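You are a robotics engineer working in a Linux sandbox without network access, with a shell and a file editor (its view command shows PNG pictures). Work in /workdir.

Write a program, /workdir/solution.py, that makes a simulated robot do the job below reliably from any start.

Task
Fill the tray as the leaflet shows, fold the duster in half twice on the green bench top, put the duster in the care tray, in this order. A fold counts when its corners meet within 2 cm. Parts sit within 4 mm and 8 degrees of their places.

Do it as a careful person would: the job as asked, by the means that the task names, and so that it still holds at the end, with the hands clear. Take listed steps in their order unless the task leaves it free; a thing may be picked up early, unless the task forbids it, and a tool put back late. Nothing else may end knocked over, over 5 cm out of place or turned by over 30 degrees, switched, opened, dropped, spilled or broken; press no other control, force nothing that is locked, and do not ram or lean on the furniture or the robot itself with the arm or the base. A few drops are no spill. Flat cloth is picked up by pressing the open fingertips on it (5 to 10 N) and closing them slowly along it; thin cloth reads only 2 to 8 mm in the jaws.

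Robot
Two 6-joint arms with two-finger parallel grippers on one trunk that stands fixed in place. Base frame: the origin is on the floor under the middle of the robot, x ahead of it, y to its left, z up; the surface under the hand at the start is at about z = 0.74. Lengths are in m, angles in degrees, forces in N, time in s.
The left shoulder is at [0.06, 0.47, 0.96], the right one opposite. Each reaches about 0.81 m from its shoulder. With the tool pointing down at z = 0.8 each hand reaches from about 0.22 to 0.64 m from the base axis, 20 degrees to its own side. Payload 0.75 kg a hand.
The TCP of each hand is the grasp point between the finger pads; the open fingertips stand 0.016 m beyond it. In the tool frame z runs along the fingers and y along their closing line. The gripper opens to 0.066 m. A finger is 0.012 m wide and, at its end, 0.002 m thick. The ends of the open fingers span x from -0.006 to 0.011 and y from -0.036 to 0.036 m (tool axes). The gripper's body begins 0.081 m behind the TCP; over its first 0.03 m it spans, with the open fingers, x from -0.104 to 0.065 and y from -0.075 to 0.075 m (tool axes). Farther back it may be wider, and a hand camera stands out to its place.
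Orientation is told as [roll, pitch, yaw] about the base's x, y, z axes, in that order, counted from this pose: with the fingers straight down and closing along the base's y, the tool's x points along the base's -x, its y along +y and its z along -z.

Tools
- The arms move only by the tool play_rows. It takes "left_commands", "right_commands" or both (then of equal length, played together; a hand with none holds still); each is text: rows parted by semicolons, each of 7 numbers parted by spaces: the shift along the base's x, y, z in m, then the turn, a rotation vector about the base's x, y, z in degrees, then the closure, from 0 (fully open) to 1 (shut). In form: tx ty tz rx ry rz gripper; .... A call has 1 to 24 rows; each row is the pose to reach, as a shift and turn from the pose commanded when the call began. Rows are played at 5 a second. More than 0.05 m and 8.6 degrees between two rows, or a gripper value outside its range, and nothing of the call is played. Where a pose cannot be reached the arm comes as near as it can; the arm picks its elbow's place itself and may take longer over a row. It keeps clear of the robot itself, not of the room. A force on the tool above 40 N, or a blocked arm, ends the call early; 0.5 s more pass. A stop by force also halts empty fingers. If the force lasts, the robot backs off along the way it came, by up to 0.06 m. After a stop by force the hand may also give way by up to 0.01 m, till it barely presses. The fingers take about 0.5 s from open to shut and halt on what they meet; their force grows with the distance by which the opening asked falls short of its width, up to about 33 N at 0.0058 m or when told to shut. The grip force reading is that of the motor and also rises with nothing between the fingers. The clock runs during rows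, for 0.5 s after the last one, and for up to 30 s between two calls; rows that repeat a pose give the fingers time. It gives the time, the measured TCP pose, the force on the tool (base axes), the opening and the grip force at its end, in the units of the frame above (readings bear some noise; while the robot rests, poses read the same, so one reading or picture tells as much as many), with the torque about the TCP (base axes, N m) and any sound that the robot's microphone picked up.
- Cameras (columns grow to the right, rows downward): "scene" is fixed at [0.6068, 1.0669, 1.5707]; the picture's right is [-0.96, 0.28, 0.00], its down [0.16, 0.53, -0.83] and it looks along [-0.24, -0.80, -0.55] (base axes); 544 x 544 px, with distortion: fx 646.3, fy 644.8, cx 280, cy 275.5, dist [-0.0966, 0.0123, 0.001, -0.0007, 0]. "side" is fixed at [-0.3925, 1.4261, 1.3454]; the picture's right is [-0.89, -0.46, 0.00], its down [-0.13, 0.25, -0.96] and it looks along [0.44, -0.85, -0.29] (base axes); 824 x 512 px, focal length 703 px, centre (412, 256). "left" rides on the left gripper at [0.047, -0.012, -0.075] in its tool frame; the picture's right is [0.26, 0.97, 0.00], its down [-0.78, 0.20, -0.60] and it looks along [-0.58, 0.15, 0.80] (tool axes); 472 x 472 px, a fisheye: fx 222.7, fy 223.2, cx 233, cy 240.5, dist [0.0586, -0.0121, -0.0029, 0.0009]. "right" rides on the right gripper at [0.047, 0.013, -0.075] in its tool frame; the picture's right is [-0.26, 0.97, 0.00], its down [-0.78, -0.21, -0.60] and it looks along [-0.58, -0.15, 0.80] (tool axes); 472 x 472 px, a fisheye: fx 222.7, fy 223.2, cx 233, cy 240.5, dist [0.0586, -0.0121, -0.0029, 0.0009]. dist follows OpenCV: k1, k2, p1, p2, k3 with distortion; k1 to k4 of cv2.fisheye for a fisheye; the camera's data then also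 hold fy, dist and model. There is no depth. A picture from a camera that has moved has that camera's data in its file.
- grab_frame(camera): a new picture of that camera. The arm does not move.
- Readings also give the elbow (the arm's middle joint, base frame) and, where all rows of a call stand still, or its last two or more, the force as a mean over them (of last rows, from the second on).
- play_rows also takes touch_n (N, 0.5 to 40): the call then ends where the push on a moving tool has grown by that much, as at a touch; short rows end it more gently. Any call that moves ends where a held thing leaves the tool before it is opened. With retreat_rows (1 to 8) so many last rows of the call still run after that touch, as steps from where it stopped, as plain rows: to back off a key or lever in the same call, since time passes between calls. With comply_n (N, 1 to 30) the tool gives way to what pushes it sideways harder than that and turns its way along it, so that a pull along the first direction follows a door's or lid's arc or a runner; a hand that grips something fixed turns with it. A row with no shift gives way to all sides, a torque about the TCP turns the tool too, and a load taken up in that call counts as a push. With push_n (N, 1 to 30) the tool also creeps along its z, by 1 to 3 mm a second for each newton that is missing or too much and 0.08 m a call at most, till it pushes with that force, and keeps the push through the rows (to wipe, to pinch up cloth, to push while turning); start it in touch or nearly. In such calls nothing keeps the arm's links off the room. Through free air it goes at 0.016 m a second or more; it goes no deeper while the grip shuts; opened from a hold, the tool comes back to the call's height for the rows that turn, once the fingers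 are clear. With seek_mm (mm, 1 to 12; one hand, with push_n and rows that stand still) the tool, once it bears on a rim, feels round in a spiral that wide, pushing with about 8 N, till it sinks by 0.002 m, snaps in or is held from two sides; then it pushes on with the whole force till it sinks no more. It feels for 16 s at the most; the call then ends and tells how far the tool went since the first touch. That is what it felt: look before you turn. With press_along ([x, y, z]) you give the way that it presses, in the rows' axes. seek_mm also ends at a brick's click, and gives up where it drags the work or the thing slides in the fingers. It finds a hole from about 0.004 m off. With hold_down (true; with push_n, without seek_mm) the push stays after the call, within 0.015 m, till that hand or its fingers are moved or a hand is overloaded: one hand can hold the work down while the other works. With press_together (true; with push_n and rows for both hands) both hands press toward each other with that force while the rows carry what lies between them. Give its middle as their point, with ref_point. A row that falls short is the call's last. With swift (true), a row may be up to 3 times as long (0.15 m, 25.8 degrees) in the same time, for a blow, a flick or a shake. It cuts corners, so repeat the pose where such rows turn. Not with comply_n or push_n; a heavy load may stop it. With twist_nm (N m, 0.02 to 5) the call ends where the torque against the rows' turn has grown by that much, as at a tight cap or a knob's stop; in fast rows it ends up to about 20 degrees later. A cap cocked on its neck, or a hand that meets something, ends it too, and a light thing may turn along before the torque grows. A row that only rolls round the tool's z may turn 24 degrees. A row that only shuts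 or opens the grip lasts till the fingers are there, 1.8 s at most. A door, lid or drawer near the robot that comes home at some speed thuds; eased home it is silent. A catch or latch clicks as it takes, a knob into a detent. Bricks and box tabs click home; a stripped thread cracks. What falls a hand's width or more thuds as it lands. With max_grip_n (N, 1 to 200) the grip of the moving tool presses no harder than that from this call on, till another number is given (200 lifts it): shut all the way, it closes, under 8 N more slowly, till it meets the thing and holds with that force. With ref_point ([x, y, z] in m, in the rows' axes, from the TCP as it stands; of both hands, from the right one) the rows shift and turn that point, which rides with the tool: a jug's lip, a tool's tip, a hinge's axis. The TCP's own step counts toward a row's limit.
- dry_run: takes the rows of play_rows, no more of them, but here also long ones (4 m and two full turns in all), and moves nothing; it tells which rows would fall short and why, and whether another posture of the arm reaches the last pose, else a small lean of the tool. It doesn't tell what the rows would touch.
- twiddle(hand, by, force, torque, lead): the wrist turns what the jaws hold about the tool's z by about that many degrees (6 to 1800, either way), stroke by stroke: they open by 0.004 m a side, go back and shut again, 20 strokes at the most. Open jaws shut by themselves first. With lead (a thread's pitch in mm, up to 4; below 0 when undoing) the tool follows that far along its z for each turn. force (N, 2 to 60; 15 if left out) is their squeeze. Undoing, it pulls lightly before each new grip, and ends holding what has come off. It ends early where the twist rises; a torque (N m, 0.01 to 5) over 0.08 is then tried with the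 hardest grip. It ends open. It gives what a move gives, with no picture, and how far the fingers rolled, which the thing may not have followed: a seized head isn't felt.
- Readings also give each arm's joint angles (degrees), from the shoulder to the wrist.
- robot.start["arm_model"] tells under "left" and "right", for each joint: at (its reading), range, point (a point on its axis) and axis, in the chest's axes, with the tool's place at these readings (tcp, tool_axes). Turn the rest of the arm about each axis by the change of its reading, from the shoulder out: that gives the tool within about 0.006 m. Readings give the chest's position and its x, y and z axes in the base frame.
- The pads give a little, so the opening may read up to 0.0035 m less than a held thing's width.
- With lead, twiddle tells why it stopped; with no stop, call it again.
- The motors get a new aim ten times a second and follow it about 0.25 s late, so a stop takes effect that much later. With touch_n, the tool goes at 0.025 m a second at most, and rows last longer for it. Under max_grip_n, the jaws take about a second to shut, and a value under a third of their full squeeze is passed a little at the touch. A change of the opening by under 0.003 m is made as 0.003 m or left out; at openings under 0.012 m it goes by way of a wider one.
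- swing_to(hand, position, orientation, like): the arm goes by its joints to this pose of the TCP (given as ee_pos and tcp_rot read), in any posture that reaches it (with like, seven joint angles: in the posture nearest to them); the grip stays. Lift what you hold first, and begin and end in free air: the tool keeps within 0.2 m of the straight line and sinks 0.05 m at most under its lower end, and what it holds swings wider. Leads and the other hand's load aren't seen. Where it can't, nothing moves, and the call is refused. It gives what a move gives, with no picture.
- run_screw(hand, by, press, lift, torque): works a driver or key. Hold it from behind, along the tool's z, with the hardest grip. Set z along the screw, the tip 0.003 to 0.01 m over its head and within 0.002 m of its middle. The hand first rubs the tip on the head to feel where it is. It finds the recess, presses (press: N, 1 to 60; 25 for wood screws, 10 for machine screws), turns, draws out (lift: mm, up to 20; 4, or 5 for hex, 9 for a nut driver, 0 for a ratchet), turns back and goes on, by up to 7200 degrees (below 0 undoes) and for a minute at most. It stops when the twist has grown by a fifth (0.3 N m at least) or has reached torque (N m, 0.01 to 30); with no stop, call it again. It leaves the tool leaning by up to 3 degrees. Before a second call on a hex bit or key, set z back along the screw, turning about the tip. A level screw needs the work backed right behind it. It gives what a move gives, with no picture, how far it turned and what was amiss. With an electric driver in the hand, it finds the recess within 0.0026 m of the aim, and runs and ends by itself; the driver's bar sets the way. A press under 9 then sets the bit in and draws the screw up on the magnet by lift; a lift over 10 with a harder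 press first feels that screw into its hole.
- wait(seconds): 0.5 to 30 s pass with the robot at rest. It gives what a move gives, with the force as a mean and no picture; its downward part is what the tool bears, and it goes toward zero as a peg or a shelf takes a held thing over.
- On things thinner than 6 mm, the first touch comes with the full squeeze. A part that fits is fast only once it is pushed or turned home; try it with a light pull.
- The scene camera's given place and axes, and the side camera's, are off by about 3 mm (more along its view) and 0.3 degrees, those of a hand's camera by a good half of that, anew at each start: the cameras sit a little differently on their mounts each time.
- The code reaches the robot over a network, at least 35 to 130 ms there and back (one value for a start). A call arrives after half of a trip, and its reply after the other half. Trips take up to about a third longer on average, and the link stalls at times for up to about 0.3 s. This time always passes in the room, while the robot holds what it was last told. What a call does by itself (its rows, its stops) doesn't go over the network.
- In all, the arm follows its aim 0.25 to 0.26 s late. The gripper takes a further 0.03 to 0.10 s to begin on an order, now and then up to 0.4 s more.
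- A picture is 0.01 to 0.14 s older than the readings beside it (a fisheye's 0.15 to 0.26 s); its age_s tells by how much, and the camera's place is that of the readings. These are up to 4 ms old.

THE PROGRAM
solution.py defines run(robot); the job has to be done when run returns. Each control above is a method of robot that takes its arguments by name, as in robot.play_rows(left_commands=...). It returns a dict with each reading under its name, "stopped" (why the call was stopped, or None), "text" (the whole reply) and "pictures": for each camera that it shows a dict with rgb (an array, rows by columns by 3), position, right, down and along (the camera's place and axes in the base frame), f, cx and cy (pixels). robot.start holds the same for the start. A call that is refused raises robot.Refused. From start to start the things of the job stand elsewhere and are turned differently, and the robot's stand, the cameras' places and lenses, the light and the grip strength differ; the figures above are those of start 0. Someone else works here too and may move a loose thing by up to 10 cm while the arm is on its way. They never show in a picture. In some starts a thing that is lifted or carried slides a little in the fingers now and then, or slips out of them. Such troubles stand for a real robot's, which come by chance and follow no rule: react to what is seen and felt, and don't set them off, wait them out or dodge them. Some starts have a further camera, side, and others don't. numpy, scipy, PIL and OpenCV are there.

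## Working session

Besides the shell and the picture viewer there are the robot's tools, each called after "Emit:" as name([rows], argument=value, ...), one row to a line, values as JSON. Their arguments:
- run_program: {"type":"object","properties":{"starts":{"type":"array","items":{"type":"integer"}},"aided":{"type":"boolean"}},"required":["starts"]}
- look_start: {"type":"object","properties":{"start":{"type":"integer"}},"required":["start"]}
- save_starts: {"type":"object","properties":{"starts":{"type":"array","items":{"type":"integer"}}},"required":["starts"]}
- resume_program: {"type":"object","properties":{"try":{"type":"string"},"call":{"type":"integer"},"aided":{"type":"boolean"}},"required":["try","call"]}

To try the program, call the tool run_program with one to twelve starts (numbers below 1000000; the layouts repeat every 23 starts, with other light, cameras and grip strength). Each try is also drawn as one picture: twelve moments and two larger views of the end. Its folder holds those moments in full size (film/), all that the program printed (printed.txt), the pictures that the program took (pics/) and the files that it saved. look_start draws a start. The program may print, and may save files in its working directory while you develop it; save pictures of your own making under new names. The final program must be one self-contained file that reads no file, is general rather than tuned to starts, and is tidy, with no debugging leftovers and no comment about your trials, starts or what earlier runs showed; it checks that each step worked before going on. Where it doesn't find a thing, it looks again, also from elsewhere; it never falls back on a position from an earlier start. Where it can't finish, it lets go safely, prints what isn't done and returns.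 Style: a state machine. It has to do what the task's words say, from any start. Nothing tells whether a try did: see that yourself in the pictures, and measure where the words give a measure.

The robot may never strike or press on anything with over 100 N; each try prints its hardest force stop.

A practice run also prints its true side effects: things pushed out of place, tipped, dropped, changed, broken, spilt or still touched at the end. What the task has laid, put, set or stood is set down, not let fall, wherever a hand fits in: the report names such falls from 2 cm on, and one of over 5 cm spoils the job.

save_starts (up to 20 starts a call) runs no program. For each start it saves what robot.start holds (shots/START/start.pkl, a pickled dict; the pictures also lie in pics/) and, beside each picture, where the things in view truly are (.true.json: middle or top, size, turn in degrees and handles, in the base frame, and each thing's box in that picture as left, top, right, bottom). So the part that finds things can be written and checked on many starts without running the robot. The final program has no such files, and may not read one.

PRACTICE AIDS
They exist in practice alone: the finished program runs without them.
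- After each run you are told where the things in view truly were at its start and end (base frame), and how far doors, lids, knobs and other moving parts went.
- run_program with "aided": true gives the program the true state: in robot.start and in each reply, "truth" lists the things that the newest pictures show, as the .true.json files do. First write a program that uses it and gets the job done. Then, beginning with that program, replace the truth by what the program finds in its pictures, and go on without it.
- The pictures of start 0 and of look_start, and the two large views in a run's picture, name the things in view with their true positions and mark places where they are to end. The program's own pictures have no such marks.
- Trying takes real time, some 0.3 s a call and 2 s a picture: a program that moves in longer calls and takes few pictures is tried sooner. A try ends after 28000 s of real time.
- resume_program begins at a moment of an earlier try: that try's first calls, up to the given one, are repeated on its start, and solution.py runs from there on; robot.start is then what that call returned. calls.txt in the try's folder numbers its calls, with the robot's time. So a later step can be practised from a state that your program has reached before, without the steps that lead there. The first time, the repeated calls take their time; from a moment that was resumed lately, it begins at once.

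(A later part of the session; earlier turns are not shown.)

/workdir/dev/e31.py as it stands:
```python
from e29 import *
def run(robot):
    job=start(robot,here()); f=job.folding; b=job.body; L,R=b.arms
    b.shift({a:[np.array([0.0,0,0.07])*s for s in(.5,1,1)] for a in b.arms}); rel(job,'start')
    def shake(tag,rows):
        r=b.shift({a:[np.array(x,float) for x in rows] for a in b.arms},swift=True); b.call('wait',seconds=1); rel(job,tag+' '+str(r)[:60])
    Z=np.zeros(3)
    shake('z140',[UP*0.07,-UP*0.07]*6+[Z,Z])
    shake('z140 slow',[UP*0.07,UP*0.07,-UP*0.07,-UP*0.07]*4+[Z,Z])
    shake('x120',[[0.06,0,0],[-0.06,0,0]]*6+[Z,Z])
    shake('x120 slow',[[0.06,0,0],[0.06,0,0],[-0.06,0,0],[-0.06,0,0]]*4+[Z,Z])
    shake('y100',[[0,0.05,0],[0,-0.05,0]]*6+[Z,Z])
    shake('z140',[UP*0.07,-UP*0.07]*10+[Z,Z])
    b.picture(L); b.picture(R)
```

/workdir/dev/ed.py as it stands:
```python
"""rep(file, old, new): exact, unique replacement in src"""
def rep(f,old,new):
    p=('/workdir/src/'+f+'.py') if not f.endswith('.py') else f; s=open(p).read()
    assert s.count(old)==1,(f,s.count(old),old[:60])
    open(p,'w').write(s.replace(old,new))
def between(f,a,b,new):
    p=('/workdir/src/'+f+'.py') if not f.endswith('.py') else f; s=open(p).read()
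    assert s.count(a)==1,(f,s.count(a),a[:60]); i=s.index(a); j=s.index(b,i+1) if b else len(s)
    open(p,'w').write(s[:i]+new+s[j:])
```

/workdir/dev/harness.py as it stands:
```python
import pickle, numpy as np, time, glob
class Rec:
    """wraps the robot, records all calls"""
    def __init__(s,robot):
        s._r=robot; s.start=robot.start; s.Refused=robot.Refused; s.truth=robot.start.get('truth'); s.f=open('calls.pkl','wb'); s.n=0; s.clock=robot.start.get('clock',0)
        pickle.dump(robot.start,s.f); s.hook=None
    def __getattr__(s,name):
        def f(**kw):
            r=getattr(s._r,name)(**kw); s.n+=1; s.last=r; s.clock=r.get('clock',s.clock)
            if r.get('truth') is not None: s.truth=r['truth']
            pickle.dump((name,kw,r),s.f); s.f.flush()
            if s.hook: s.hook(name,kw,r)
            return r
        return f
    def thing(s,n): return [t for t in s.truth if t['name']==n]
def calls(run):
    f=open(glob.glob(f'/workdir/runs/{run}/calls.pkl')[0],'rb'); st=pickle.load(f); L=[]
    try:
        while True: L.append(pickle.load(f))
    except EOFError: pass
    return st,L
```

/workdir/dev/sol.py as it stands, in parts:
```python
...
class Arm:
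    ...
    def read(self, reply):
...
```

```bash
cd /workdir/dev; cat > t76.py <<'E'
"""fold 2: each layer's corner while hanging and placed"""
import sys,glob,re,os,numpy as np
np.set_printoptions(precision=0,suppress=True,linewidth=200)
f=lambda s:np.array(re.findall(r'\((-?\d+) (-?\d+) (\d+)\)',s),float)
from harness import calls
for d in sorted(glob.glob('/workdir/runs/094_*')):
    L=open(d+'/log.txt').read().split('\n'); C=None
    for i,l in enumerate(L):
        if l.endswith(' FOLD'):
            prev=[x for x in L[:i] if ' look area' in x][-1]
            if float(prev.split('area ')[1].split()[0])>0.7: continue
            k=next((k for k in range(i,len(L)) if ' look area' in L[k]),None)
            if k is None: continue
            if C is None: C=calls(d[14:])[1]
            def cs(n):
                for name,kw,rep in C[:n][::-1]:
                    t=[t for t in rep.get('truth',[]) if t['name']=='duster'] if isinstance(rep,dict) else []
                    if t: return np.array(t[0]['own_corners'])*1e3
            a,c=cs(int(prev.split()[0])),cs(int(L[k].split()[0]))
            near=np.argsort(a[:,0])[:2]; far=np.argsort(a[:,0])[2:]
            near=near[np.argsort(-a[near,2])]; far=far[np.argsort(a[far,2])]
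            o=np.r_[near,far]; seg=L[i:k]
            try:
                P=f([x for x in seg if 'TRUE pinched' in x][0])[o]; H=f([x for x in seg if 'TRUE hanging' in x][0])[o]; Q=f([x for x in seg if 'TRUE placed' in x][0])[o]
                tip=np.array(re.findall(r'[-\d]+(?=\.)',[x for x in seg if ' tips ' in x][0].split('[')[1])[:3],float)
                tp=np.array(re.findall(r'[-\d]+(?=\.)',[x for x in seg if ' pinch ' in x][0].split('[')[1])[:3],float)
            except Exception as e: continue
            s=lambda X:' '.join('(%4.0f%4.0f%4.0f)'%tuple(x) for x in X)
            print(d[23:],'%4s'%l.split()[0],'pre    ',s(a[o]-[tp[0],tp[1],740]))
            print('         pinched',s(P-[tp[0],tp[1],740]))
            print('         hang   ',s(H-[H[:,0].mean(),tip[1],740]))
            print('         placed ',s(Q-[tip[0],tip[1],740]))
            print('         end    ',s(c[o]-[tip[0],tip[1],740]))
E
python t76.py
```

```text
101  678 pre     (-155  10   2) (-158  11   1) ( 131  31  10) ( 140  30  10)
         pinched (-123   7   2) (-129   9   1) (  98  33   8) ( 106  33   8)
         hang    ( -20  12  50) (  -0   9  31) (   9   4  58) (  12  14  50)
         placed  (-122  22   4) (-141  15   3) (-118  16   2) (-119  21   1)
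         end     (-124  20   6) (-143  14   3) (-119  16   2) (-120  21   1)
102  413 pre     (-153   4   2) (-155   4   1) ( 137  26   5) ( 142  26   7)
         pinched (-124   4   1) (-131   1   1) ( 109  17   3) ( 111  22   5)
         hang    ( -15  16  50) ( -10   7  32) (  10   9  51) (  15  15  51)
         placed  (-125  13   2) (-139   5   1) (-122  13   2) (-122  19   1)
         end     (-126  14   2) (-139   5   1) (-122  13   2) (-123  18   1)
102  722 pre     (-150  -1  15) (-135  -1  11) ( 147  31   5) ( 142  33   6)
         pinched (-119   7  15) (-110   8  11) ( 123  22   7) ( 109  24   3)
         hang    ( -14  20  48) ( -10  16  54) (  10  -8  34) (  16  -2  48)
         placed  (-122  21  10) (-119  21   7) (-137 -10   1) (-124  -3   1)
         end     (-124  20   9) (-121  20   7) (-137 -12   1) (-124  -4   1)
102  994 pre     (-152  14   4) (-149  15   3) ( 143  38   3) ( 141  32   9)
         pinched (-122   3   4) (-122   1   3) ( 124  16   4) ( 108  21   9)
         hang    ( -26  26  55) (  -8  20  52) (  16 -15  43) (  17  -3  55)
         placed  (-121  31   3) (-125  22   5) (-134 -12   1) (-123   6   1)
         end     (-123  31   3) (-126  23   5) (-136 -12   1) (-124   6   1)
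102 1176 pre     (-149  11   1) (-147  11   1) ( 146  25   1) ( 139  28   2)
         pinched (-119  10   1) (-120   9   1) ( 124  13   1) ( 110  24   3)
         hang    (  -8  14  50) (  -6  17  46) (   4   2  33) (  10  23  53)
         placed  (-122  15   4) (-123  18   3) (-137  -1   5) (-118  20   2)
         end     (-122  16   4) (-124  19   3) (-138  -1   5) (-119  21   2)
103  632 pre     (-140  -5   2) (-143  -2   1) ( 149  41   1) ( 149  32  14)
         pinched (-116  -1   2) (-127  -6   1) (  85  40   1) (  98  36  11)
         hang    (  -6  15  52) (  -8  11  35) (  -4  12  62) (  19   5  55)
         placed  (-115  19   2) (-131  11   1) (-103  21   1) (-110  15   1)
         end     (-117  19   2) (-132  10   1) (-104  21   1) (-111  15   1)
103  899 pre     (-140   6  12) (-139   8   7) ( 149  27   1) ( 153  30  12)
         pinched (-114   7  10) (-114   8   8) ( 114  29   1) ( 115  31  12)
         hang    ( -24  20  53) (   0  25  53) (   4  15  51) (  20  18  52)
         placed  (-113  21  14) (-111  25   9) (-114  16   8) (-113  22   1)
         end     (-114  20  16) (-111  25   9) (-114  15   8) (-113  21   1)
103 1168 pre     (-131   4   7) (-141   7   1) ( 154  31   6) ( 153  10  13)
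         pinched (-112  -5   5) (-122  -6   1) ( 117  26   6) ( 116   4  13)
         hang    ( -21  11  49) (  -1 -13  18) (   3  16  46) (  18  -5  57)
         placed  (-115  13   6) (-142  -9   1) (-115  19   1) (-111  -3   1)
         end     (-115  13   6) (-142  -9   1) (-115  19   1) (-111  -3   1)
104 1149 pre     (-130  -5   6) (-138  -7   1) ( 152  14   1) ( 145   7  12)
         pinched (-102  -2   6) (-110  -3   2) ( 117  18   1) ( 111   9  11)
         hang    (  -4   7  56) (  -4   4  53) (  -2  10  49) (  10   4  56)
         placed  (-108  10  10) (-114  10   9) (-113  16   2) (-108  13   1)
         end     (-109   8  10) (-115   8   9) (-114  14   3) (-108  12   1)
105  606 pre     (-144  12   2) (-145  13   1) ( 144  27   1) ( 148  29   6)
         pinched (-116   9   3) (-128   4   1) ( 105  34   1) ( 113  32   5)
         hang    ( -12  21  50) (   5  14  33) (  -2  16  48) (  10  24  47)
         placed  (-115  24   8) (-131  15   1) (-117  22   8) (-118  25   1)
         end     (-115  24   8) (-132  15   1) (-117  22   8) (-118  25   1)
105  847 pre     (-149   3   3) (-133  -8   2) ( 135  38   7) ( 137  39   8)
         pinched (-115  -5   3) ( -96 -17   2) ( 113  20   7) ( 114  21   8)
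         hang    ( -11  10  48) (  -2  -3  68) (   3   7  48) (  10   0  50)
         placed  (-116  13  10) ( -97   1   4) (-118   6   1) (-115   2   1)
         end     (-102 -15  11) ( -80 -22   5) (-102 -23   1) ( -98 -26   1)
105 1139 pre     (-152   7   7) (-152   8   1) ( 143  34   1) ( 138  31   6)
         pinched (-117  13   7) (-117  13   1) ( 127  26   1) ( 112  25   6)
         hang    (  -8  22  50) (   4  21  47) (  -2   3  28) (   6   2  50)
         placed  (-114  23  12) (-118  22   1) (-135   9   2) (-112  15   1)
         end     (-116  23  11) (-119  22   1) (-137   8   2) (-113  15   1)
106  470 pre     (-148   9   2) (-149  10   1) ( 144  29   4) ( 149  29   4)
         pinched (-117  13   2) (-119  14   1) ( 109  28   4) ( 112  28   5)
         hang    ( -10  16  50) (  -4  19  48) (   7  16  51) (   8  20  49)
         placed  (-118  16   5) (-118  19   3) (-116  18   2) (-117  20   1)
         end     (-118  16   5) (-118  19   3) (-115  17   2) (-117  20   1)
106  671 pre     (-148  -2   3) (-147  10   3) ( 147  30   1) ( 143  26   6)
         pinched (-127  23   4) (-118  40   1) ( 110  36   1) ( 107  32   7)
         hang    (  -2  20  36) (  -9  40  52) (  -6  35  58) (  17  20  55)
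         placed  (-134  21   4) (-111  49   4) (-110  36   1) (-113  25   1)
         end     (-135  21   4) (-112  49   5) (-111  36   2) (-114  25   1)
106  914 pre     (-145  -2   2) (-154   1   1) ( 133  46   1) ( 135  43   4)
         pinched (-114  13   2) (-120  22   1) ( 105  45   1) ( 108  45   3)
         hang    ( -24  18  63) (   9  43  52) (   1  21  48) (  14  20  49)
         placed  (-114  13   6) (-117  46   1) (-118  25   1) (-116  28   1)
         end     (-114  13   7) (-117  46   1) (-118  25   1) (-116  28   1)
106 1088 pre     (-146   1   1) (-146   3   1) ( 145  39   2) ( 145  35   3)
         pinched (-116   6   1) (-116   7   1) ( 113  20   1) ( 112  16   3)
         hang    ( -11  18  49) ( -12  -8  53) (  12   6  47) (  12   1  49)
         placed  (-118  15   1) (-118  -5   4) (-120   3   2) (-117   1   1)
         end     (-113  11   2) (-114  -9   4) (-115  -2   2) (-112  -5   1)
106 1305 pre     (-147   4   2) (-150   5   1) ( 146  25   1) ( 140  25   7)
         pinched (-123   2   2) (-129   0   1) ( 114  25   1) ( 106  26   7)
         hang    (  -5  10  48) (  -6   3  30) (  -5   5  42) (  17  22  59)
         placed  (-120   9   3) (-137  -1   3) (-126   6   1) (-111  20   3)
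         end     (-121   9   2) (-138  -1   3) (-127   6   1) (-111  20   3)
107  475 pre     (-143   2   2) (-144  -2   1) ( 144  23   5) ( 146  20  10)
         pinched (-116   0   2) (-121  -5   1) (  94  32   5) (  89  37   7)
         hang    ( -18  10  46) ( -11   4  35) (   5  14  60) (  25  22  69)
         placed  (-117  15   5) (-130   8   1) (-103  22   1) (-102  27   1)
         end     (-119  15   4) (-131   8   1) (-106  22   1) (-104  28   1)
107 1345 pre     (-130  -5  20) (-137   6   1) ( 152  23   1) ( 151  23  16)
         pinched ( -95  10  20) ( -98  24   1) ( 122  18   1) ( 118  21  13)
         hang    ( -24   5  56) ( -14  25  58) (   8  -8  38) (  32  11  50)
         placed  (-103  11  23) (-101  32   1) (-122  -3  11) (-111  25   1)
         end     (-104  12  22) (-101  33   1) (-123  -2  11) (-111  25   1)
108  668 pre     (-149   9   3) (-147  10   1) ( 147  19   1) ( 137  22   5)
         pinched (-123  15   3) (-121  15   1) ( 121  11   1) ( 107  16   5)
         hang    ( -12  22  54) (  -8  20  53) (   2   3  39) (  20  16  58)
         placed  (-123  20   5) (-124  17   2) (-137   1   4) (-122  13   2)
         end     (-125  20   5) (-126  17   2) (-139   1   4) (-123  13   2)
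108  852 pre     (-158  15   7) (-160  13   1) ( 134  43   1) ( 128  36  13)
         pinched (-123  19   4) (-123  14   1) ( 104  56   1) (  98  49  13)
         hang    ( -17  32  54) (   3  34  48) (  -0  40  51) (  15  35  59)
         placed  (-114  45  11) (-119  38   3) (-115  45   4) (-110  43   1)
         end     (-115  45  12) (-119  38   3) (-116  45   3) (-110  43   1)
108 1222 pre     (-141  -3  19) (-147  -1   4) ( 140  37   5) ( 134  22  18)
         pinched (-105  10  17) (-121   0   4) ( 106  37   5) ( 102  21  18)
         hang    ( -18  22  68) (  -0   0  45) (   2  13  46) (  16   7  60)
         placed  (-104  24  15) (-129   2   5) (-124  16   1) (-122  12   1)
         end     (-104  24  14) (-129   2   5) (-124  16   1) (-122  13   1)
110  450 pre     (-148   4   2) (-144   5   1) ( 146  21   1) ( 148  21   6)
         pinched (-122  12   1) (-120  11   1) ( 119  17   1) ( 112  20   5)
         hang    ( -10  22  50) (  -1  21  47) (  -3  -8  36) (  15   7  50)
         placed  (-119  25   3) (-123  20   1) (-133  -5   5) (-118  10   1)
         end     (-119  25   3) (-122  20   1) (-133  -5   6) (-118  10   1)
110  746 pre     (-138   3  17) (-151  -4   1) ( 143  30   1) ( 142  26   4)
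         pinched (-116  -1  14) (-130  -4   1) ( 111  29   1) ( 107  28   4)
         hang    ( -11  16  52) (  -0   6  34) (   4  11  46) (   8  11  52)
         placed  (-116  17  16) (-135   6   1) (-124  11   4) (-118  13   1)
         end     (-116  19  16) (-135   8   1) (-124  12   4) (-118  14   1)
110 1405 pre     (-143   3   6) (-143   5   1) ( 145  28   6) ( 149  24   6)
         pinched (-120   7   5) (-121  10   1) (  97  41   3) ( 106  29   7)
         hang    ( -28  12  51) (  -7  25  46) (  15  27  59) (  20   3  52)
         placed  (-119  15  10) (-121  25   2) (-107  32   1) (-117  14   1)
         end     (-119  15  11) (-121  25   1) (-107  32   1) (-118  14   1)
111  759 pre     (-137   9  12) (-124   4  10) ( 154  30   1) ( 154  32   2)
         pinched (-110  11  14) (-100   4  10) ( 115  32   1) ( 113  33   2)
         hang    ( -11  21  54) ( -15  10  62) (  13  19  52) (  12  16  50)
         placed  (-112  27  15) (-104  14  11) (-115  21   1) (-114  22   1)
         end     (-112  26  15) (-105  13  11) (-116  20   1) (-114  22   1)
```

```bash
cd /workdir; grep -l -i -E "shake|closed corner|nudge" dev/*.py | tr '\n' ' '; echo; for r in 067 068 079 080 084; do for d in runs/${r}_start*; do echo -n "$(grep -E " (SPREAD)$" $d/log.txt | head -1 | cut -d' ' -f2) "; done; echo; done; sed -n 80,221p src/s1_core.py; grep -n "clear(job)" dev/e[23]*.py | tail -5
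```

```text
dev/e11.py dev/e13.py dev/e28.py dev/e31.py dev/e36.py dev/e7.py dev/exp_f1.py dev/fit2.py dev/p80.py dev/p84.py dev/p85.py dev/p96.py dev/sol.py dev/sol94.py dev/t13.py dev/t17.py dev/t20.py dev/t3.py dev/t36.py dev/t4.py 
505 673 404   479     874 834 
100 100 96 98 92 92 95 98 93 98 100 92 
96 100 97 98 96 93 97 101 97 100 101 92 
98 99 116 97 116 100 96 111 116 100 100 106 
422 449 404 610 397 708 395  408  436 589 
def tilt(frame):
    return float(np.degrees(np.arccos(np.clip(frame[2, 2], -1, 1))))


def from_line(points, start, end):
    """How far these points are from a stretch of line."""
    run = np.subtract(end, start)
    share = np.clip((points - start) @ run / (run @ run + 1e-12), 0, 1)
    return np.linalg.norm(points - start - share[..., None] * run, axis=-1)


def nudged(frame, step):
    """The frame shifted (m) and turned about its own origin (degrees)."""
    return pose(frame[:3, 3] + step[:3], turn(step[3:]) @ frame[:3, :3])


def offset(start, end):
    """The step that nudges start into end."""
    return np.r_[end[:3, 3] - start[:3, 3], turn_vector(end[:3, :3] @ start[:3, :3].T)]


def tool(pos, yaw=0.0, lean=0.0, toward=None):
    """A TCP pose with the fingers down, their tips leaning toward a heading."""
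    axis = along((yaw if toward is None else toward) - 90)
    return pose(pos, turn(lean * axis) @ turn(yaw * UP) @ FINGERS_DOWN)


# ---------------------------------------------------------------- the arms

class Arm:
    """Kinematics of one arm, with a model of how the true hand lies off its readings.

    The model's terms: six joint offsets, four sags under gravity, an offset of the tool and one of the shoulder."""

    JOINTS = [0, 1, 3, 4, 5, 6]
    LONGEST = 0.582               # from shoulder to wrist, with some bend left in the elbow
    SPREAD = np.array([1.3, 1.0, 1.0, 4.0, 2.0, 2.5] + [1.2] * 4
                      + [0.003] * 3 + [0.3, 0.3, 0.5] + [0.002] * 3 + [0.3] * 3)

    def __init__(self, side, start):
        model = start["arm_model"][side]
        chest = pose(start["chest position"], np.array(start["chest axes"]).T)
        self.side = side
        self.axis = unit(np.array(model["axis"])[self.JOINTS] @ chest[:3, :3].T)
        self.point = apply(chest, np.array(model["point"])[self.JOINTS])
        self.zero = np.array(model["at"])[self.JOINTS]
        self.range = np.array(model["range"])[self.JOINTS]
        self.home = chest @ pose(model["tcp"], Rotation.from_matrix(np.array(model["tool_axes"]).T).as_matrix())
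        self.shoulder = self.point[1]
        self.errors = np.zeros(len(self.SPREAD))
        self.camera_shift = np.zeros(3)
        self.bench_tone = None    # the bench's colour in this hand's camera
        self.aim_width = start[side + "_gripper_width"]
        self.posture = list(start[side + "_joint angles"])
        self.read(start)

    def read(self, reply):
        side = self.side
        rot = Rotation.from_euler("xyz", reply[side + "_tcp_rot"], degrees=True).as_matrix()
        self.reading = pose(reply[side + "_ee_pos"], rot @ FINGERS_DOWN)
        self.joints = np.array(reply[side + "_joint angles"])[self.JOINTS]
        self.width = reply[side + "_gripper_width"]
        self.force = np.array(reply[side + "_ft_force"])
        self.torque = np.array(reply[side + "_torque"])

    def chain(self, joints):
        """The TCP pose, and each joint's axis and a point on it."""
        rot, shift, axes, points = np.eye(3), np.zeros(3), [], []
        for axis, point, step in zip(self.axis, self.point, turn(self.axis * (joints - self.zero)[:, None])):
            axes.append(rot @ axis)
            points.append(rot @ point + shift)
            shift = shift + rot @ (point - step @ point)
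            rot = rot @ step
        return pose(shift, rot) @ self.home, np.array(axes), np.array(points)

    @staticmethod
    def jacobian(tcp, axes, points):
        return np.vstack([np.radians(np.cross(axes, tcp[:3, 3] - points)).T, axes.T])

    def correction(self, joints):
        """The transform from read to true poses in this posture, and its slope by the model's terms."""
        tcp, axes, points = self.chain(joints)
        e = self.errors
        lever = np.einsum("ij,ij->i", np.cross(tcp[:3, 3] - points[1:5], -UP), axes[1:5])
        true, axes, points = self.chain(joints + e[:6] + np.r_[0, e[6:10] * lever, 0])
        stand = pose(self.shoulder + e[16:19], turn(e[19:])) @ pose(-self.shoulder)
        true = stand @ true @ pose(e[10:13], turn(e[13:16]))
        by_joint = self.jacobian(true, axes, points)
        by_stand = np.eye(6)
        by_stand[:3, 3:] = np.radians(np.cross(np.eye(3), true[:3, 3] - self.shoulder)).T
        slope = np.hstack([by_joint, by_joint[:, 1:5] * lever, np.kron(np.eye(2), true[:3, :3]), by_stand])
        return true @ inverse(tcp), slope

    @property
    def pose(self):
        return self.correction(self.joints)[0] @ self.reading

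    @property
    def pos(self):
        return self.pose[:3, 3]

    def solve(self, target, joints):
        """Joint angles for a read pose, found from a nearby posture."""
        for _ in range(25):
            tcp, axes, points = self.chain(joints)
            weight = np.array([200.0] * 3 + [1.0] * 3)
            miss = offset(tcp, target) * weight
            if np.abs(miss).max() < 0.02:
                break
            slope = self.jacobian(tcp, axes, points) * weight[:, None]
            step = np.linalg.solve(slope.T @ slope + 1e-3 * np.eye(6), slope.T @ miss)
            joints = joints + step * min(1, 25 / np.abs(step).max())
        return joints

    def as_read(self, target, joints):
        """The reading at which the hand truly stands at target, and the joint angles there."""
        aim = target
        for _ in range(2):
            joints = self.solve(aim, joints)
            aim = inverse(self.correction(joints)[0]) @ target
        return aim, joints

    def azimuth(self, pos):
        return heading(np.subtract(pos[:2], self.shoulder[:2]))

    def stretch(self, target):
        """How far the wrist is from the shoulder."""
        return dist(apply(target, [0, 0, -0.2]), self.shoulder)

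    def reaches(self, target):
        return self.stretch(target) < self.LONGEST

    def eased(self, target):
        """The pose, leaning outward if need be: a nearly straight arm goes astray."""
        axis = unit(np.cross(target[:3, 2], target[:3, 3] - self.shoulder))
        poses = (nudged(target, np.r_[0, 0, 0, lean * axis]) for lean in np.arange(0, 40, 0.5))
        return next((frame for frame in poses if self.stretch(frame) < self.LONGEST + 0.007), target)

    def bends_to(self, target):
        """Whether the joints get to a pose near the present one, with some of their range to spare."""
        joints = self.as_read(target, self.joints)[1]
        return bool((np.abs(joints - self.range.mean(axis=1)) < np.ptp(self.range, axis=1) / 2 - 2).all())
dev/e28.py:3:    job=prepare(robot); spies(job); job.handlers[State.SURVEY](); clear(job); f=job.folding; b=job.body; f.find_front(); save(job); log('front',f.edges); END[0]=640
dev/e33.py:3:    job=prepare(robot); spies(job); job.handlers[State.SURVEY](); clear(job); f=job.folding; b=job.body; f.find_front(); save(job); log('front',f.edges); END[0]=620
dev/e34.py:3:    job=prepare(robot); spies(job); job.handlers[State.SURVEY](); clear(job); f=job.folding; b=job.body; f.find_front(); save(job); log('front',f.edges); END[0]=900
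dev/e37.py:6:    job=prepare(robot); spies(job); job.handlers[State.SURVEY](); clear(job); f=job.folding; b=job.body; f.find_front(); save(job); END[0]=950
```

```bash
cd /workdir/dev; cat t43.py; cat t69.py; cat harness.py
```

```text
"""top views of flat states with true corners: t43.py run:call ..."""
from t42 import *
import os
from base import mont,wr
def top(pics,mid,half=0.2,S=500):
    g=np.stack(np.meshgrid(np.linspace(half,-half,S)+mid[1],np.linspace(half,-half,S)+mid[0]),-1)[...,::-1]; g=np.dstack([g,np.full((S,S),0.742)])
    sums=0; W=1e-9
    for p in pics:
        px=p.pixels(g); w=sample(p.open,px)*(0.3/np.linalg.norm(g-p.pos,axis=2))**16; sums=sums+w[...,None]*sample(p.rgb,px); W=W+w
    im=np.uint8(sums/W[...,None]); f=lambda q:(int((half-(q[1]-mid[1]))/2/half*S),int((half-(q[0]-mid[0]))/2/half*S)); return im,f
if __name__=='__main__':
  ims=[]
  for a in sys.argv[1:]:
    run,n=a.split(':'); r,s=run.split('s'); st,L=calls(f'{r}_start{s}'); arms={h:Arm(h,st) for h in('left','right')}
    for h,(e,c) in pickle.load(open(f'/workdir/runs/{r}_start{s}/cal.pkl','rb')).items(): arms[h].errors,arms[h].camera_shift=e,c
    pics=[]
    for i,(name,k,rep) in enumerate(L[:int(n)+1]):
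        if 'left_ee_pos' in rep:
            for x in arms.values(): x.read(rep)
        if i+1>=int(n): pics.append(Picture(rep['pictures'][k['camera']],arms[k['camera']])); c=np.array([t for t in rep['truth'] if t['name']=='duster'][0]['own_corners'])
    H=float(os.environ.get("H",0.2)); im,f=top(pics,c.mean(0) if H>0.15 else Outline(pics).middle,H); im=np.uint8(np.clip((im.astype(float)-100)*1.7,0,255))
    for j,q in enumerate(c): cv2.circle(im,f(q),3,(255,0,0),1); cv2.putText(im,str(j),f(q),0,0.5,(0,0,255),1)
    cv2.putText(im,a,(3,14),0,0.5,(255,0,255),2); ims.append(im)
  wr(mont([cv2.resize(i,(375,375),interpolation=cv2.INTER_AREA) for i in ims],4))
"""t69.py run a b: the pictures between two calls, with what find_fallen gives"""
from data import *
import sys
from base import mont,wr
np.set_printoptions(precision=0,suppress=True,linewidth=200)
run,a,b,step=sys.argv[1],int(sys.argv[2]),int(sys.argv[3]),int(sys.argv[4])
ims=[];T=None
for p in pictures(run,theta=False,shift=True):
    if true_tray(p) is not None: T=true_tray(p)
    if not a<=p.i<=b: continue
    part=TRAY.POCKETS[step][0]
    t=[(t['name'][:6],np.array(t['centre'])*1e3,round(t['tilt'])) for t in p.truth if t['name'] in NAME]
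    print(p.i,p.arm.side,p.pos*1e3,t)
    im=cv2.resize(np.uint8(p.rgb),(600,600),interpolation=cv2.INTER_CUBIC); cv2.putText(im,str(p.i),(3,20),0,0.7,(255,0,255),2); ims.append(im)
wr(mont(ims[:6],3))
import pickle, numpy as np, time, glob
class Rec:
    """wraps the robot, records all calls"""
    def __init__(s,robot):
        s._r=robot; s.start=robot.start; s.Refused=robot.Refused; s.truth=robot.start.get('truth'); s.f=open('calls.pkl','wb'); s.n=0; s.clock=robot.start.get('clock',0)
        pickle.dump(robot.start,s.f); s.hook=None
    def __getattr__(s,name):
        def f(**kw):
            r=getattr(s._r,name)(**kw); s.n+=1; s.last=r; s.clock=r.get('clock',s.clock)
            if r.get('truth') is not None: s.truth=r['truth']
            pickle.dump((name,kw,r),s.f); s.f.flush()
            if s.hook: s.hook(name,kw,r)
            return r
        return f
    def thing(s,n): return [t for t in s.truth if t['name']==n]
def calls(run):
    f=open(glob.glob(f'/workdir/runs/{run}/calls.pkl')[0],'rb'); st=pickle.load(f); L=[]
    try:
        while True: L.append(pickle.load(f))
    except EOFError: pass
    return st,L
```

```bash
cd /workdir/dev; grep -n -i -E "shake|closed corner|nudge[^d]" e11.py e13.py e28.py e31.py e7.py exp_f1.py p80.py p84.py p85.py | cut -c1-220; for i in 20 21 22 23 24 25 26 27 28 29 30 31 32 33 34 35; do echo -n "e$i: "; head -1 e$i.py; done; cat e37.py | head -40; H=0.12 python t43.py $(python - <<'E'
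import glob
out=[]
for s,n in [(101,678),(102,413),(102,722),(102,1176),(103,632),(105,606),(105,1139),(106,1305),(107,475),(108,668),(110,450),(110,746)]:
    L=open(f'/workdir/runs/094_start{s}/log.txt').read().split('\n'); i=[k for k,l in enumerate(L) if l.endswith(' FOLD') and int(l.split()[0])==n][0]
    k=next(k for k in range(i,len(L)) if ' look area' in L[k]); out.append(f'094s{s}:{L[k].split()[0]}')
print(*out)
E
)
```

```text
e13.py:14:    b.shift({a:[[0,0,d] for d in (0.03,0.06,0.06,-0.02,-0.02,0.06,0.06,-0.02,-0.02,0,0)] for a in b.arms},swift=True); x.tr('shaken up')
e13.py:15:    b.shift({a:[[d,0,0] for d in (-0.06,-0.06,0.04,0.04,-0.06,-0.06,0.04,0.04,0,0,0,0)] for a in b.arms},swift=True); x.tr('shaken across'); b.picture(L); b.picture(R)
e28.py:9:            b.shift({a:[UP*h for h in (0.04,0,0.04,0,0.04,0,0,0)] for a in b.arms}); dus('shaken',job,'scene')
e31.py:5:    def shake(tag,rows):
e31.py:8:    shake('z140',[UP*0.07,-UP*0.07]*6+[Z,Z])
e31.py:9:    shake('z140 slow',[UP*0.07,UP*0.07,-UP*0.07,-UP*0.07]*4+[Z,Z])
e31.py:10:    shake('x120',[[0.06,0,0],[-0.06,0,0]]*6+[Z,Z])
e31.py:11:    shake('x120 slow',[[0.06,0,0],[0.06,0,0],[-0.06,0,0],[-0.06,0,0]]*4+[Z,Z])
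e31.py:12:    shake('y100',[[0,0.05,0],[0,-0.05,0]]*6+[Z,Z])
e31.py:13:    shake('z140',[UP*0.07,-UP*0.07]*10+[Z,Z])
p80.py:36:    def nudge(self, arm, hand, step):
p80.py:178:        self.hands.nudge(self.left, over(spot, self.facing - 90, 10), step)
p85.py:93:        """Takes the top layer of a badly folded duster by its open corner and shakes the folds out."""
p85.py:121:        """Takes the folded duster by its closed corner, which ties all layers, and draws it into the tray."""
e20: from cy import *
e21: from cy import *
e22: from e21 import *
e23: from e22 import *
e24: from cy import *
e25: from e24 import *
e26: from e24 import *
e27: from e24 import *
e28: from cy import *
e29: from rz import *
e30: from rz import *
e31: from e29 import *
e32: from e29 import rel
e33: from cy import *
e34: from cy import *
e35: from rz import *
"""pinch trials on the strip"""
from cy import *
import json
N=int(os.path.basename(os.getcwd()).split('start')[1])
def run(robot):
    job=prepare(robot); spies(job); job.handlers[State.SURVEY](); clear(job); f=job.folding; b=job.body; f.find_front(); save(job); END[0]=950
    rnd=np.random.default_rng(N); H=f.hands; arms=b.arms; L,R=arms; out=open('trials.json','w')
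    def stroke(opening,push,speed):
        for _ in range(3):
            count=min(22,int(max(abs(opening-a.width) for a in arms)/speed)+1)
            rows={a:[(a.reading,a.width+s*(opening-a.width)) for s in np.r_[np.arange(1,count+1)/count,1]] for a in arms}
            if not b.play(rows,push_n=push,press_along=DOWN): break
    def trial(T):
        leans=list(T['leans']); sides={a:f.outline.side(90*s) for a,s in f.both()}
        b.go({a:[(over((p+q)/2+UP*0.13,heading(q-p)+90,l-5),FULL_OPEN)] for (a,(p,q)),l in zip(sides.items(),(22,36))},rest=2)
        pics={a:b.picture(a) for a in arms}; T['pre']=corners().tolist(); T['i_pre']=ev.REC.n
        both=Outline(list(pics.values()))
        if both.found and both.misfit(SIDE,SIDE/2)<0.03 and not len(both.unseen): f.outline=both; sides={a:both.side(90*s) for a,s in f.both()}
        frames=[Outline([pics[a]]).measure(*sides[a]) for a in arms]
        if any(x is None for x in frames): raise Setback('lost')
        frames[1]=frames[0]@pose([0,apply(inverse(frames[0]),frames[1][:3,3])[1],0],turn(UP*180))
        for _ in range(20):
            hands={a:over(apply(fr,[0,i,0]),heading(fr[:3,1]),l) for a,fr,i,l in zip(arms,frames,T['insets'],leans)}
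            if not clash(*hands.values()): break
            leans[leans[0]>=44]+=2; leans[1]+=1
        T['used']=leans; T['frames']=[x.tolist() for x in frames]
        H.press(hands,T['open'],T['push']); T['tips0']=[fingertips(a).tolist() for a in arms]
        if T['first']:
            stroke(T['open']-0.012,T['push'],T['speed']); H.lift(arms,0.025); b.grip({a:T['open'] for a in arms})
            b.shift({a:[UP*(hands[a][2,3]-a.pos[2])*s for s in (0.5,0.8,1)] for a in arms}); H.level(arms,T['push'])
        stroke(0,T['push'],T['speed']); T['w1']=[a.width for a in arms]; T['tips1']=[fingertips(a).tolist() for a in arms]; T['force']=[a.force.tolist() for a in arms]
        b.picture(R); T['shut']=corners().tolist(); T['i_shut']=ev.REC.n
        H.lift(arms,0.03); b.grip({a:0 for a in arms},rest=0); T['w2']=[a.width for a in arms]; T['tips2']=[fingertips(a).tolist() for a in arms]
        b.picture(R); T['lifted']=corners().tolist(); T['i_lifted']=ev.REC.n
        out.write(json.dumps(T)+'\n'); out.flush()
        b.shift({a:[UP*(hands[a][2,3]-a.pos[2])*s for s in (0.5,0.8,1)] for a in arms}); H.bear(arms,10,4); stroke(FULL_OPEN,10,0.008); H.lift(arms,0.05)
    count=0; state=State.SPREAD
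    while ev.REC.clock<END[0] and count<22:
        state=go(job,state,60,[State.FOLD])
        if state is not State.FOLD: breakTraceback (most recent call last):
  File "/workdir/dev/t43.py", line 20, in <module>
    if i+1>=int(n): pics.append(Picture(rep['pictures'][k['camera']],arms[k['camera']])); c=np.array([t for t in rep['truth'] if t['name']=='duster'][0]['own_corners'])
                                                        ~^^^^^^^^^^
KeyError: 'camera'
```

View /workdir/dev/a.png

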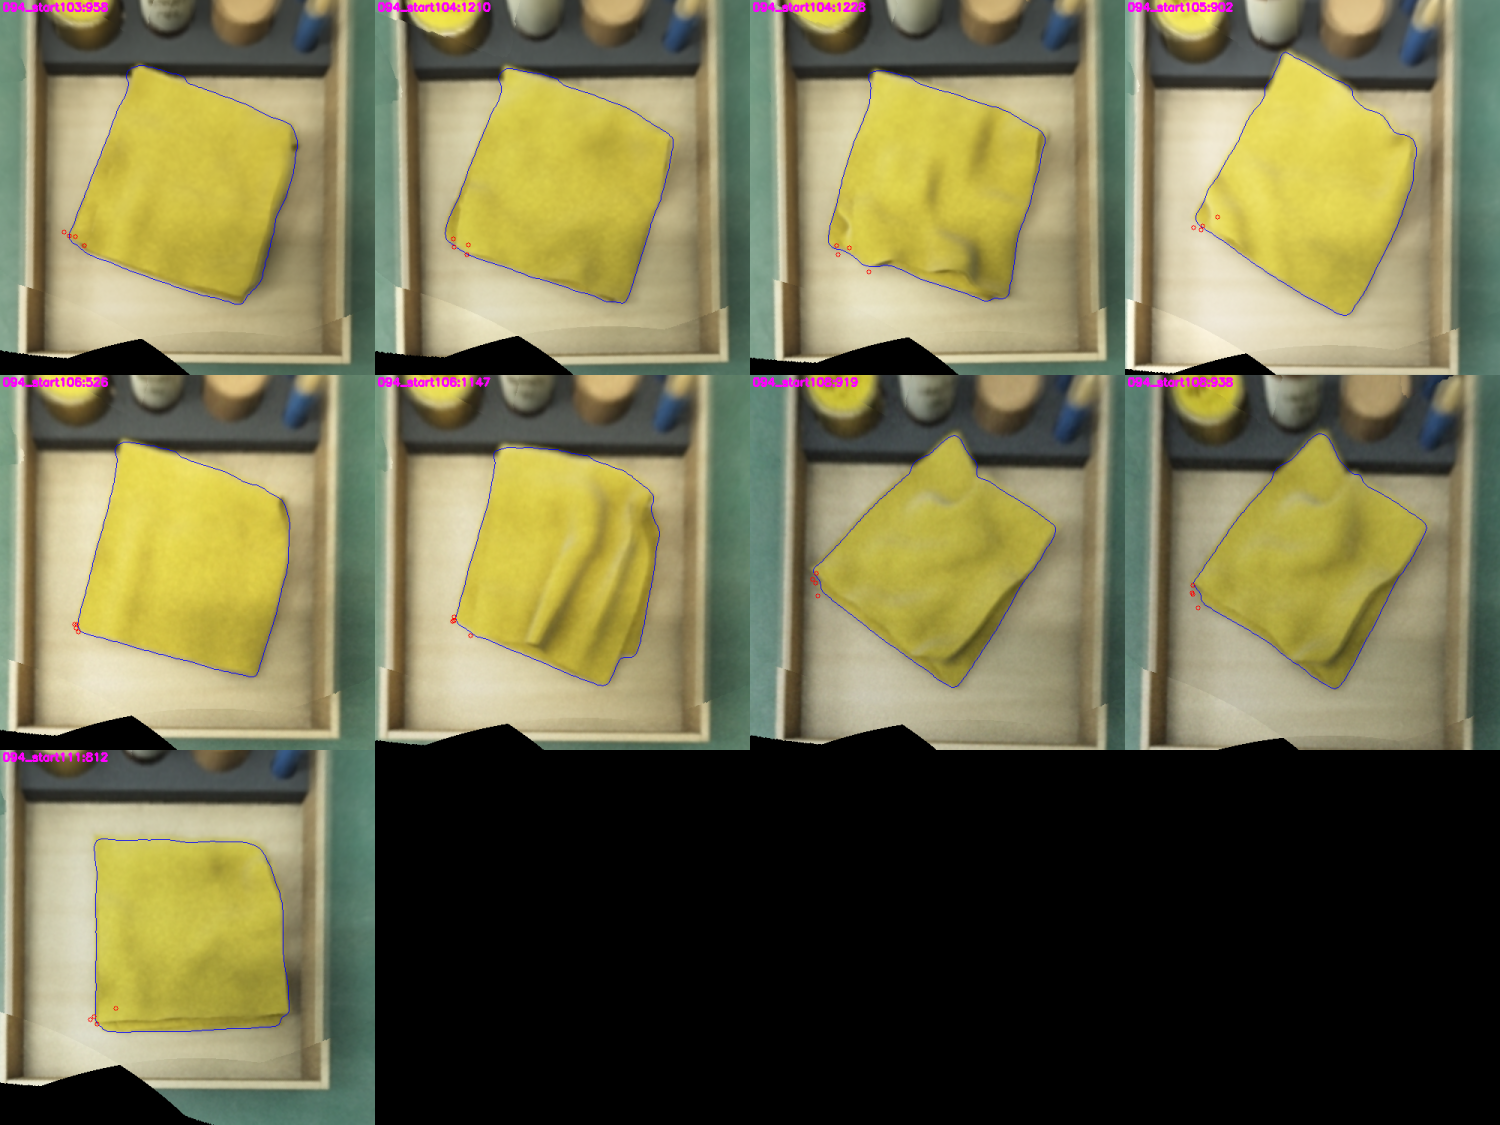

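```bash
cd /workdir/dev; sed -n 30,52p p80.py; sed -n 150,185p p80.py; grep -n "nudge\|TIDY\|tidy" p8[1-9].py p9*.py | cut -c1-200 | head; cd ..; grep -l -E " (TIDY|NUDGE|TUCK|TRIM)$" runs/*/log.txt
```

```text
            if slack < 0.002:
                break
            steps = np.outer([0.3, 0.6, 1, 1], unit(across) * slack / 2)
            self.body.shift({one: steps, other: -steps}, push_n=8, press_along=DOWN)
        self.lift(hands, 0.06)

    def nudge(self, arm, hand, step):
        """Shifts the cloth under one hand's fingertips by a small step."""
        self.set_on({arm: hand})
        goal = fingertips(arm) + step
        for _ in range(4):
            miss = (goal - fingertips(arm)) * [1, 1, 0]
            if dist(miss, 0) < 0.003:
                break
            self.body.shift({arm: np.outer([0.3, 0.6, 1, 1], miss)}, push_n=8, press_along=DOWN)
        self.lift([arm], 0.06)

''')
# --- outline
between('s3b_outline','    def cuts(','    def measure(','''    def stack(self, facing):
        """For the twice folded duster, whose last crease faces a heading: the outermost of the four corners,
        the step from there to where it belongs, and the breadth of the open end."""
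        start, end = self.side(facing + 90)
        inward = heading(self.outline.middle - corner)
        self.folds, hand = 0, self.level(self.left, corner + 0.03 * along(inward), inward)
        if hand is None:
            return State.SPREAD
        self.take({self.left: hand}, 0.036, 7)
''')
between('s5_cloth','    def review(','    def stow(','''    def review(self):
        """Looks whether the last fold is good, and what comes next."""
        outline, self.reviews = self.look(), self.reviews + 1
        misfit = outline.misfit(SIDE / self.folds, SIDE / 2)
        if misfit > 0.06:
            return State.SPREAD
        if self.reviews > 5 or (self.folds == 1 and misfit > (0.0135 if self.reviews == 1 else 0.022)):
            return State.PEEL
        if self.folds == 2:
            corner, step, breadth = outline.stack(self.facing)
            self.plan = corner, step
            return State.PEEL if breadth > 0.16 or dist(step, 0) > 0.04 else State.TIDY if dist(step, 0) > 0.009 else State.STOW
        start, end = outline.side(self.facing)
        self.facing = heading(end - start) - 90
        self.plan = np.clip(wrap(-90 - self.facing), -105, 105)
        return State.SLIDE if abs(self.plan) > 18 or dist(outline.middle, self.place) > 0.06 else State.FOLD

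    def tidy(self):
        """Pushes a corner that stands out of the folded duster back to the others."""
        corner, step = self.plan
        self.body.park(self.right)
        spot = corner + 0.003 * along(self.facing) + 0.007 * along(self.facing - 90)
        self.hands.nudge(self.left, over(spot, self.facing - 90, 10), step)
        return State.REVIEW

''')
p84.py:28:        poses = (nudged(target, np.r_[0, 0, 0, lean * axis]) for lean in np.arange(0, 40, 0.5))
p84.py:41:                rows[arm] += [(nudged(frame, share * steps[arm]), width + share * (last_width - width)) for share in np.arange(1, count + 1) / count]
p86.py:4:rep('s4_parts','    TIDY = auto()\n','')
runs/080_start1/log.txt
runs/080_start18/log.txt
runs/080_start2/log.txt
runs/080_start5/log.txt
runs/080_start6/log.txt
```

```bash
cd /workdir; for s in 1 18 2 5 6; do echo == $s; grep -B4 -A6 " TIDY$" runs/080_start$s/log.txt | grep -E "TIDY|TRUE look|GAPS|SETB|stop" | cut -c1-230 | sed 's/area.*GAPS/GAPS/'; done; sed -n 52,75p dev/p80.py
```

```text
== 1
483 855   TRUE look ('(327 58 747) (342 67 753) (341 72 743) (341 66 753)', 0.27, 0.756)
483 855    look GAPS 10:18 20:20 21:11 30:17 31:1 32:12
483 855 TIDY
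494 874   TRUE look ('(345 81 747) (360 82 750) (362 88 744) (361 84 750)', 0.27, 0.756)
494 874    look GAPS 10:15 20:19 21:9 30:17 31:2 32:7
494 874 TIDY
506 897   TRUE look ('(358 92 745) (375 91 752) (379 97 743) (376 93 749)', 0.27, 0.756)
506 897    look GAPS 10:18 20:22 21:12 30:18 31:4 32:8
506 897 TIDY
517 917   TRUE look ('(380 101 745) (398 97 752) (402 102 743) (398 100 748)', 0.27, 0.756)
517 917    look GAPS 10:20 20:22 21:11 30:18 31:5 32:7
517 917 TIDY
528 936   TRUE look ('(402 107 744) (420 99 751) (425 104 743) (421 102 748)', 0.27, 0.756)
528 936    look GAPS 10:21 20:23 21:11 30:20 31:4 32:7
528 936 TIDY
539 956   TRUE look ('(422 107 744) (438 97 749) (443 101 742) (439 100 748)', 0.27, 0.756)
539 956    look GAPS 10:20 20:22 21:9 30:19 31:3 32:7
== 18
469 853   TRUE look ('(288 106 745) (294 103 741) (279 96 741) (297 98 744)', 0.25, 0.763)
469 853    look GAPS 10:8 20:14 21:17 30:12 31:7 32:18
469 853 TIDY
481 875   TRUE look ('(303 120 744) (308 116 741) (291 112 741) (309 111 743)', 0.26, 0.763)
481 875    look GAPS 10:7 20:15 21:17 30:11 31:5 32:18
481 875 TIDY
492 895   TRUE look ('(317 129 743) (322 124 741) (304 123 741) (322 120 743)', 0.26, 0.763)
492 895    look GAPS 10:7 20:14 21:18 30:10 31:4 32:18
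492 895 TIDY
503 914   TRUE look ('(334 137 743) (338 131 741) (319 133 741) (337 127 743)', 0.26, 0.763)
503 914    look GAPS 10:7 20:16 21:19 30:10 31:5 32:19
503 914 TIDY
514 934   TRUE look ('(351 142 743) (354 136 741) (336 140 741) (352 133 743)', 0.26, 0.763)
514 934    look GAPS 10:7 20:15 21:18 30:9 31:4 32:18
514 934 TIDY
526 956   TRUE look ('(371 146 743) (373 139 741) (355 145 741) (371 136 743)', 0.26, 0.763)
526 956    look GAPS 10:8 20:16 21:19 30:10 31:4 32:18
== 2
387 683   TRUE look ('(289 74 743) (291 73 741) (276 55 743) (290 77 741)', 0.25, 0.766)
387 683    look GAPS 10:3 20:23 21:24 30:4 31:4 32:26
387 683 TIDY
398 701   TRUE look ('(312 99 742) (312 97 741) (294 85 741) (314 102 741)', 0.26, 0.766)
398 701    look GAPS 10:2 20:23 21:22 30:4 31:5 32:26
398 701 TIDY
410 723   TRUE look ('(340 118 742) (338 116 741) (317 108 742) (341 120 741)', 0.26, 0.766)
410 723    look GAPS 10:3 20:25 21:22 30:2 31:5 32:27
410 723 TIDY
421 742   TRUE look ('(369 129 742) (367 127 741) (342 124 743) (370 131 741)', 0.27, 0.766)
421 742    look GAPS 10:3 20:27 21:25 30:2 31:5 32:29
421 742 TIDY
432 761   TRUE look ('(397 135 742) (392 133 741) (367 134 743) (397 136 741)', 0.27, 0.766)
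432 761    look GAPS 10:5 20:30 21:25 30:1 31:6 32:30
== 5
496 916   TRUE look ('(289 64 742) (288 53 749) (285 58 752) (292 59 742)', 0.24, 0.771)
496 916    look GAPS 10:13 20:12 21:7 30:6 31:10 32:12
496 916 TIDY
507 936   TRUE look ('(298 80 742) (294 70 746) (293 76 749) (300 74 741)', 0.24, 0.771)
507 936    look GAPS 10:11 20:9 21:7 30:6 31:9 32:11
507 936 TIDY
519 958   TRUE look ('(309 91 742) (304 81 746) (304 88 749) (311 86 741)', 0.24, 0.771)
519 958    look GAPS 10:12 20:9 21:8 30:5 31:10 32:11
519 958 TIDY
530 978   TRUE look ('(318 98 742) (313 89 746) (313 96 748) (320 93 741)', 0.24, 0.771)
530 978    look GAPS 10:11 20:8 21:7 30:5 31:9 32:10
530 978 TIDY
543 1003   TRUE look ('(329 108 742) (323 99 746) (322 106 748) (330 102 741)', 0.24, 0.771)
543 1003    look GAPS 10:12 20:9 21:7 30:6 31:9 32:11
543 1003 TIDY
554 1023   TRUE look ('(341 115 741) (334 106 746) (333 114 748) (341 109 741)', 0.25, 0.771)
554 1023    look GAPS 10:12 20:11 21:8 30:6 31:9 32:12
== 6
205 374   TRUE look ('(276 57 746) (287 75 742) (289 73 743) (291 72 741)', 0.27, 0.759)
205 374    look GAPS 10:21 20:21 21:3 30:22 31:5 32:3
205 374 TIDY
216 394   TRUE look ('(289 82 743) (303 96 741) (304 93 743) (306 93 741)', 0.27, 0.759)
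216 394    look GAPS 10:20 20:19 21:4 30:20 31:4 32:3
216 394 TIDY
227 414   TRUE look ('(306 103 743) (324 113 741) (324 110 743) (326 110 741)', 0.27, 0.759)
227 414    look GAPS 10:21 20:19 21:4 30:21 31:4 32:3
227 414 TIDY
238 433   TRUE look ('(325 116 744) (344 124 741) (345 121 743) (346 121 741)', 0.27, 0.759)
238 433    look GAPS 10:21 20:21 21:4 30:22 31:4 32:2
238 433 TIDY
250 456   TRUE look ('(345 127 744) (369 131 741) (369 128 742) (368 128 741)', 0.27, 0.759)
250 456    look GAPS 10:25 20:24 21:3 30:23 31:3 32:1
250 456 TIDY
261 475   TRUE look ('(369 134 744) (394 135 741) (394 132 742) (393 131 741)', 0.28, 0.759)
261 475    look GAPS 10:25 20:25 21:3 30:24 31:4 32:2
        start, end = self.side(facing + 90)
        frame = pose(end, turn(UP * heading(start - end)))
        x, y = (local := (self.ring - frame[:2, 3]) @ frame[:2, :2]).T
        near = local[(x < 0.05) & (y > -0.06)]
        inner, outer = (near[(near @ along(way)[:2]).argmax()] for way in (110, 160))
        length = np.median(x[(x > 0.1) & (np.abs(y + 0.035) < 0.015)]) - outer[0]
        step = inner - outer if dist(inner, outer) > 0.011 else max(0.0, length - 0.147) * np.array([1, 0.3])
        return apply(frame, np.r_[outer, 0]), frame[:3, :2] @ step, -y[x < outer[0] + 0.06].min()

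''')
between('s3b_outline','\n    def corner(self, guess','','')
rep('s4_parts','    REVIEW = auto()\n','    REVIEW = auto()\n    TIDY = auto()\n')
rep('s9_main','State.REVIEW: folding.review,','State.REVIEW: folding.review, State.TIDY: folding.tidy,')
# --- folding
between('s5_cloth','    LAY_FORTH =','\n    def __init__','''    LAY_FORTH = [(-0.03, 0.33), (-0.03, 0.17), (0.07, 0.16), (0.18, 0.08), (0.245, 0.025), (0.275, 0.008)]
    LAY_BACK = [(0.34, 0.32), (0.345, 0.265), (0.24, 0.195), (0.16, 0.12), (0.09, 0.04), (0.06, 0.008)]
    FOLDS = [((0.014, 0.014), (15, 15), 10), ((0.014, 0.016), (22, 36), 10)]   # each hand's inset and lean; the push
''')
rep('s5_cloth','        self.smoothed = self.hangs = 0\n','        self.smoothed = self.hangs = self.reviews = 0\n')
rep('s5_cloth','outline.sides.min() > 0.272 and','outline.sides.min() > 0.281 and')
rep('s5_cloth','if outline.sides.min() > 0.262 and self.smoothed < 3:','if outline.sides.min() > (0.255, 0.274, 0.278, 1)[self.smoothed]:')
between('s5_cloth','            hands = {self.left: self.corner_pinch(self.left, a, b)','    def choose_tip','''            pinches = {self.left: self.corner_pinch(self.left, a, b), self.right: self.corner_pinch(self.right, b, a)}
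            if worth > 0.015 and all(pinches.values()) and not clash(*(hand for hand, _ in pinches.values())):
                whole = self.outline.area > 0.6 * SIDE ** 2 or (self.outline.bow(a, b) < 0.015 and 0.9 < dist(a.pos, b.pos) / SIDE < 1.05)
```

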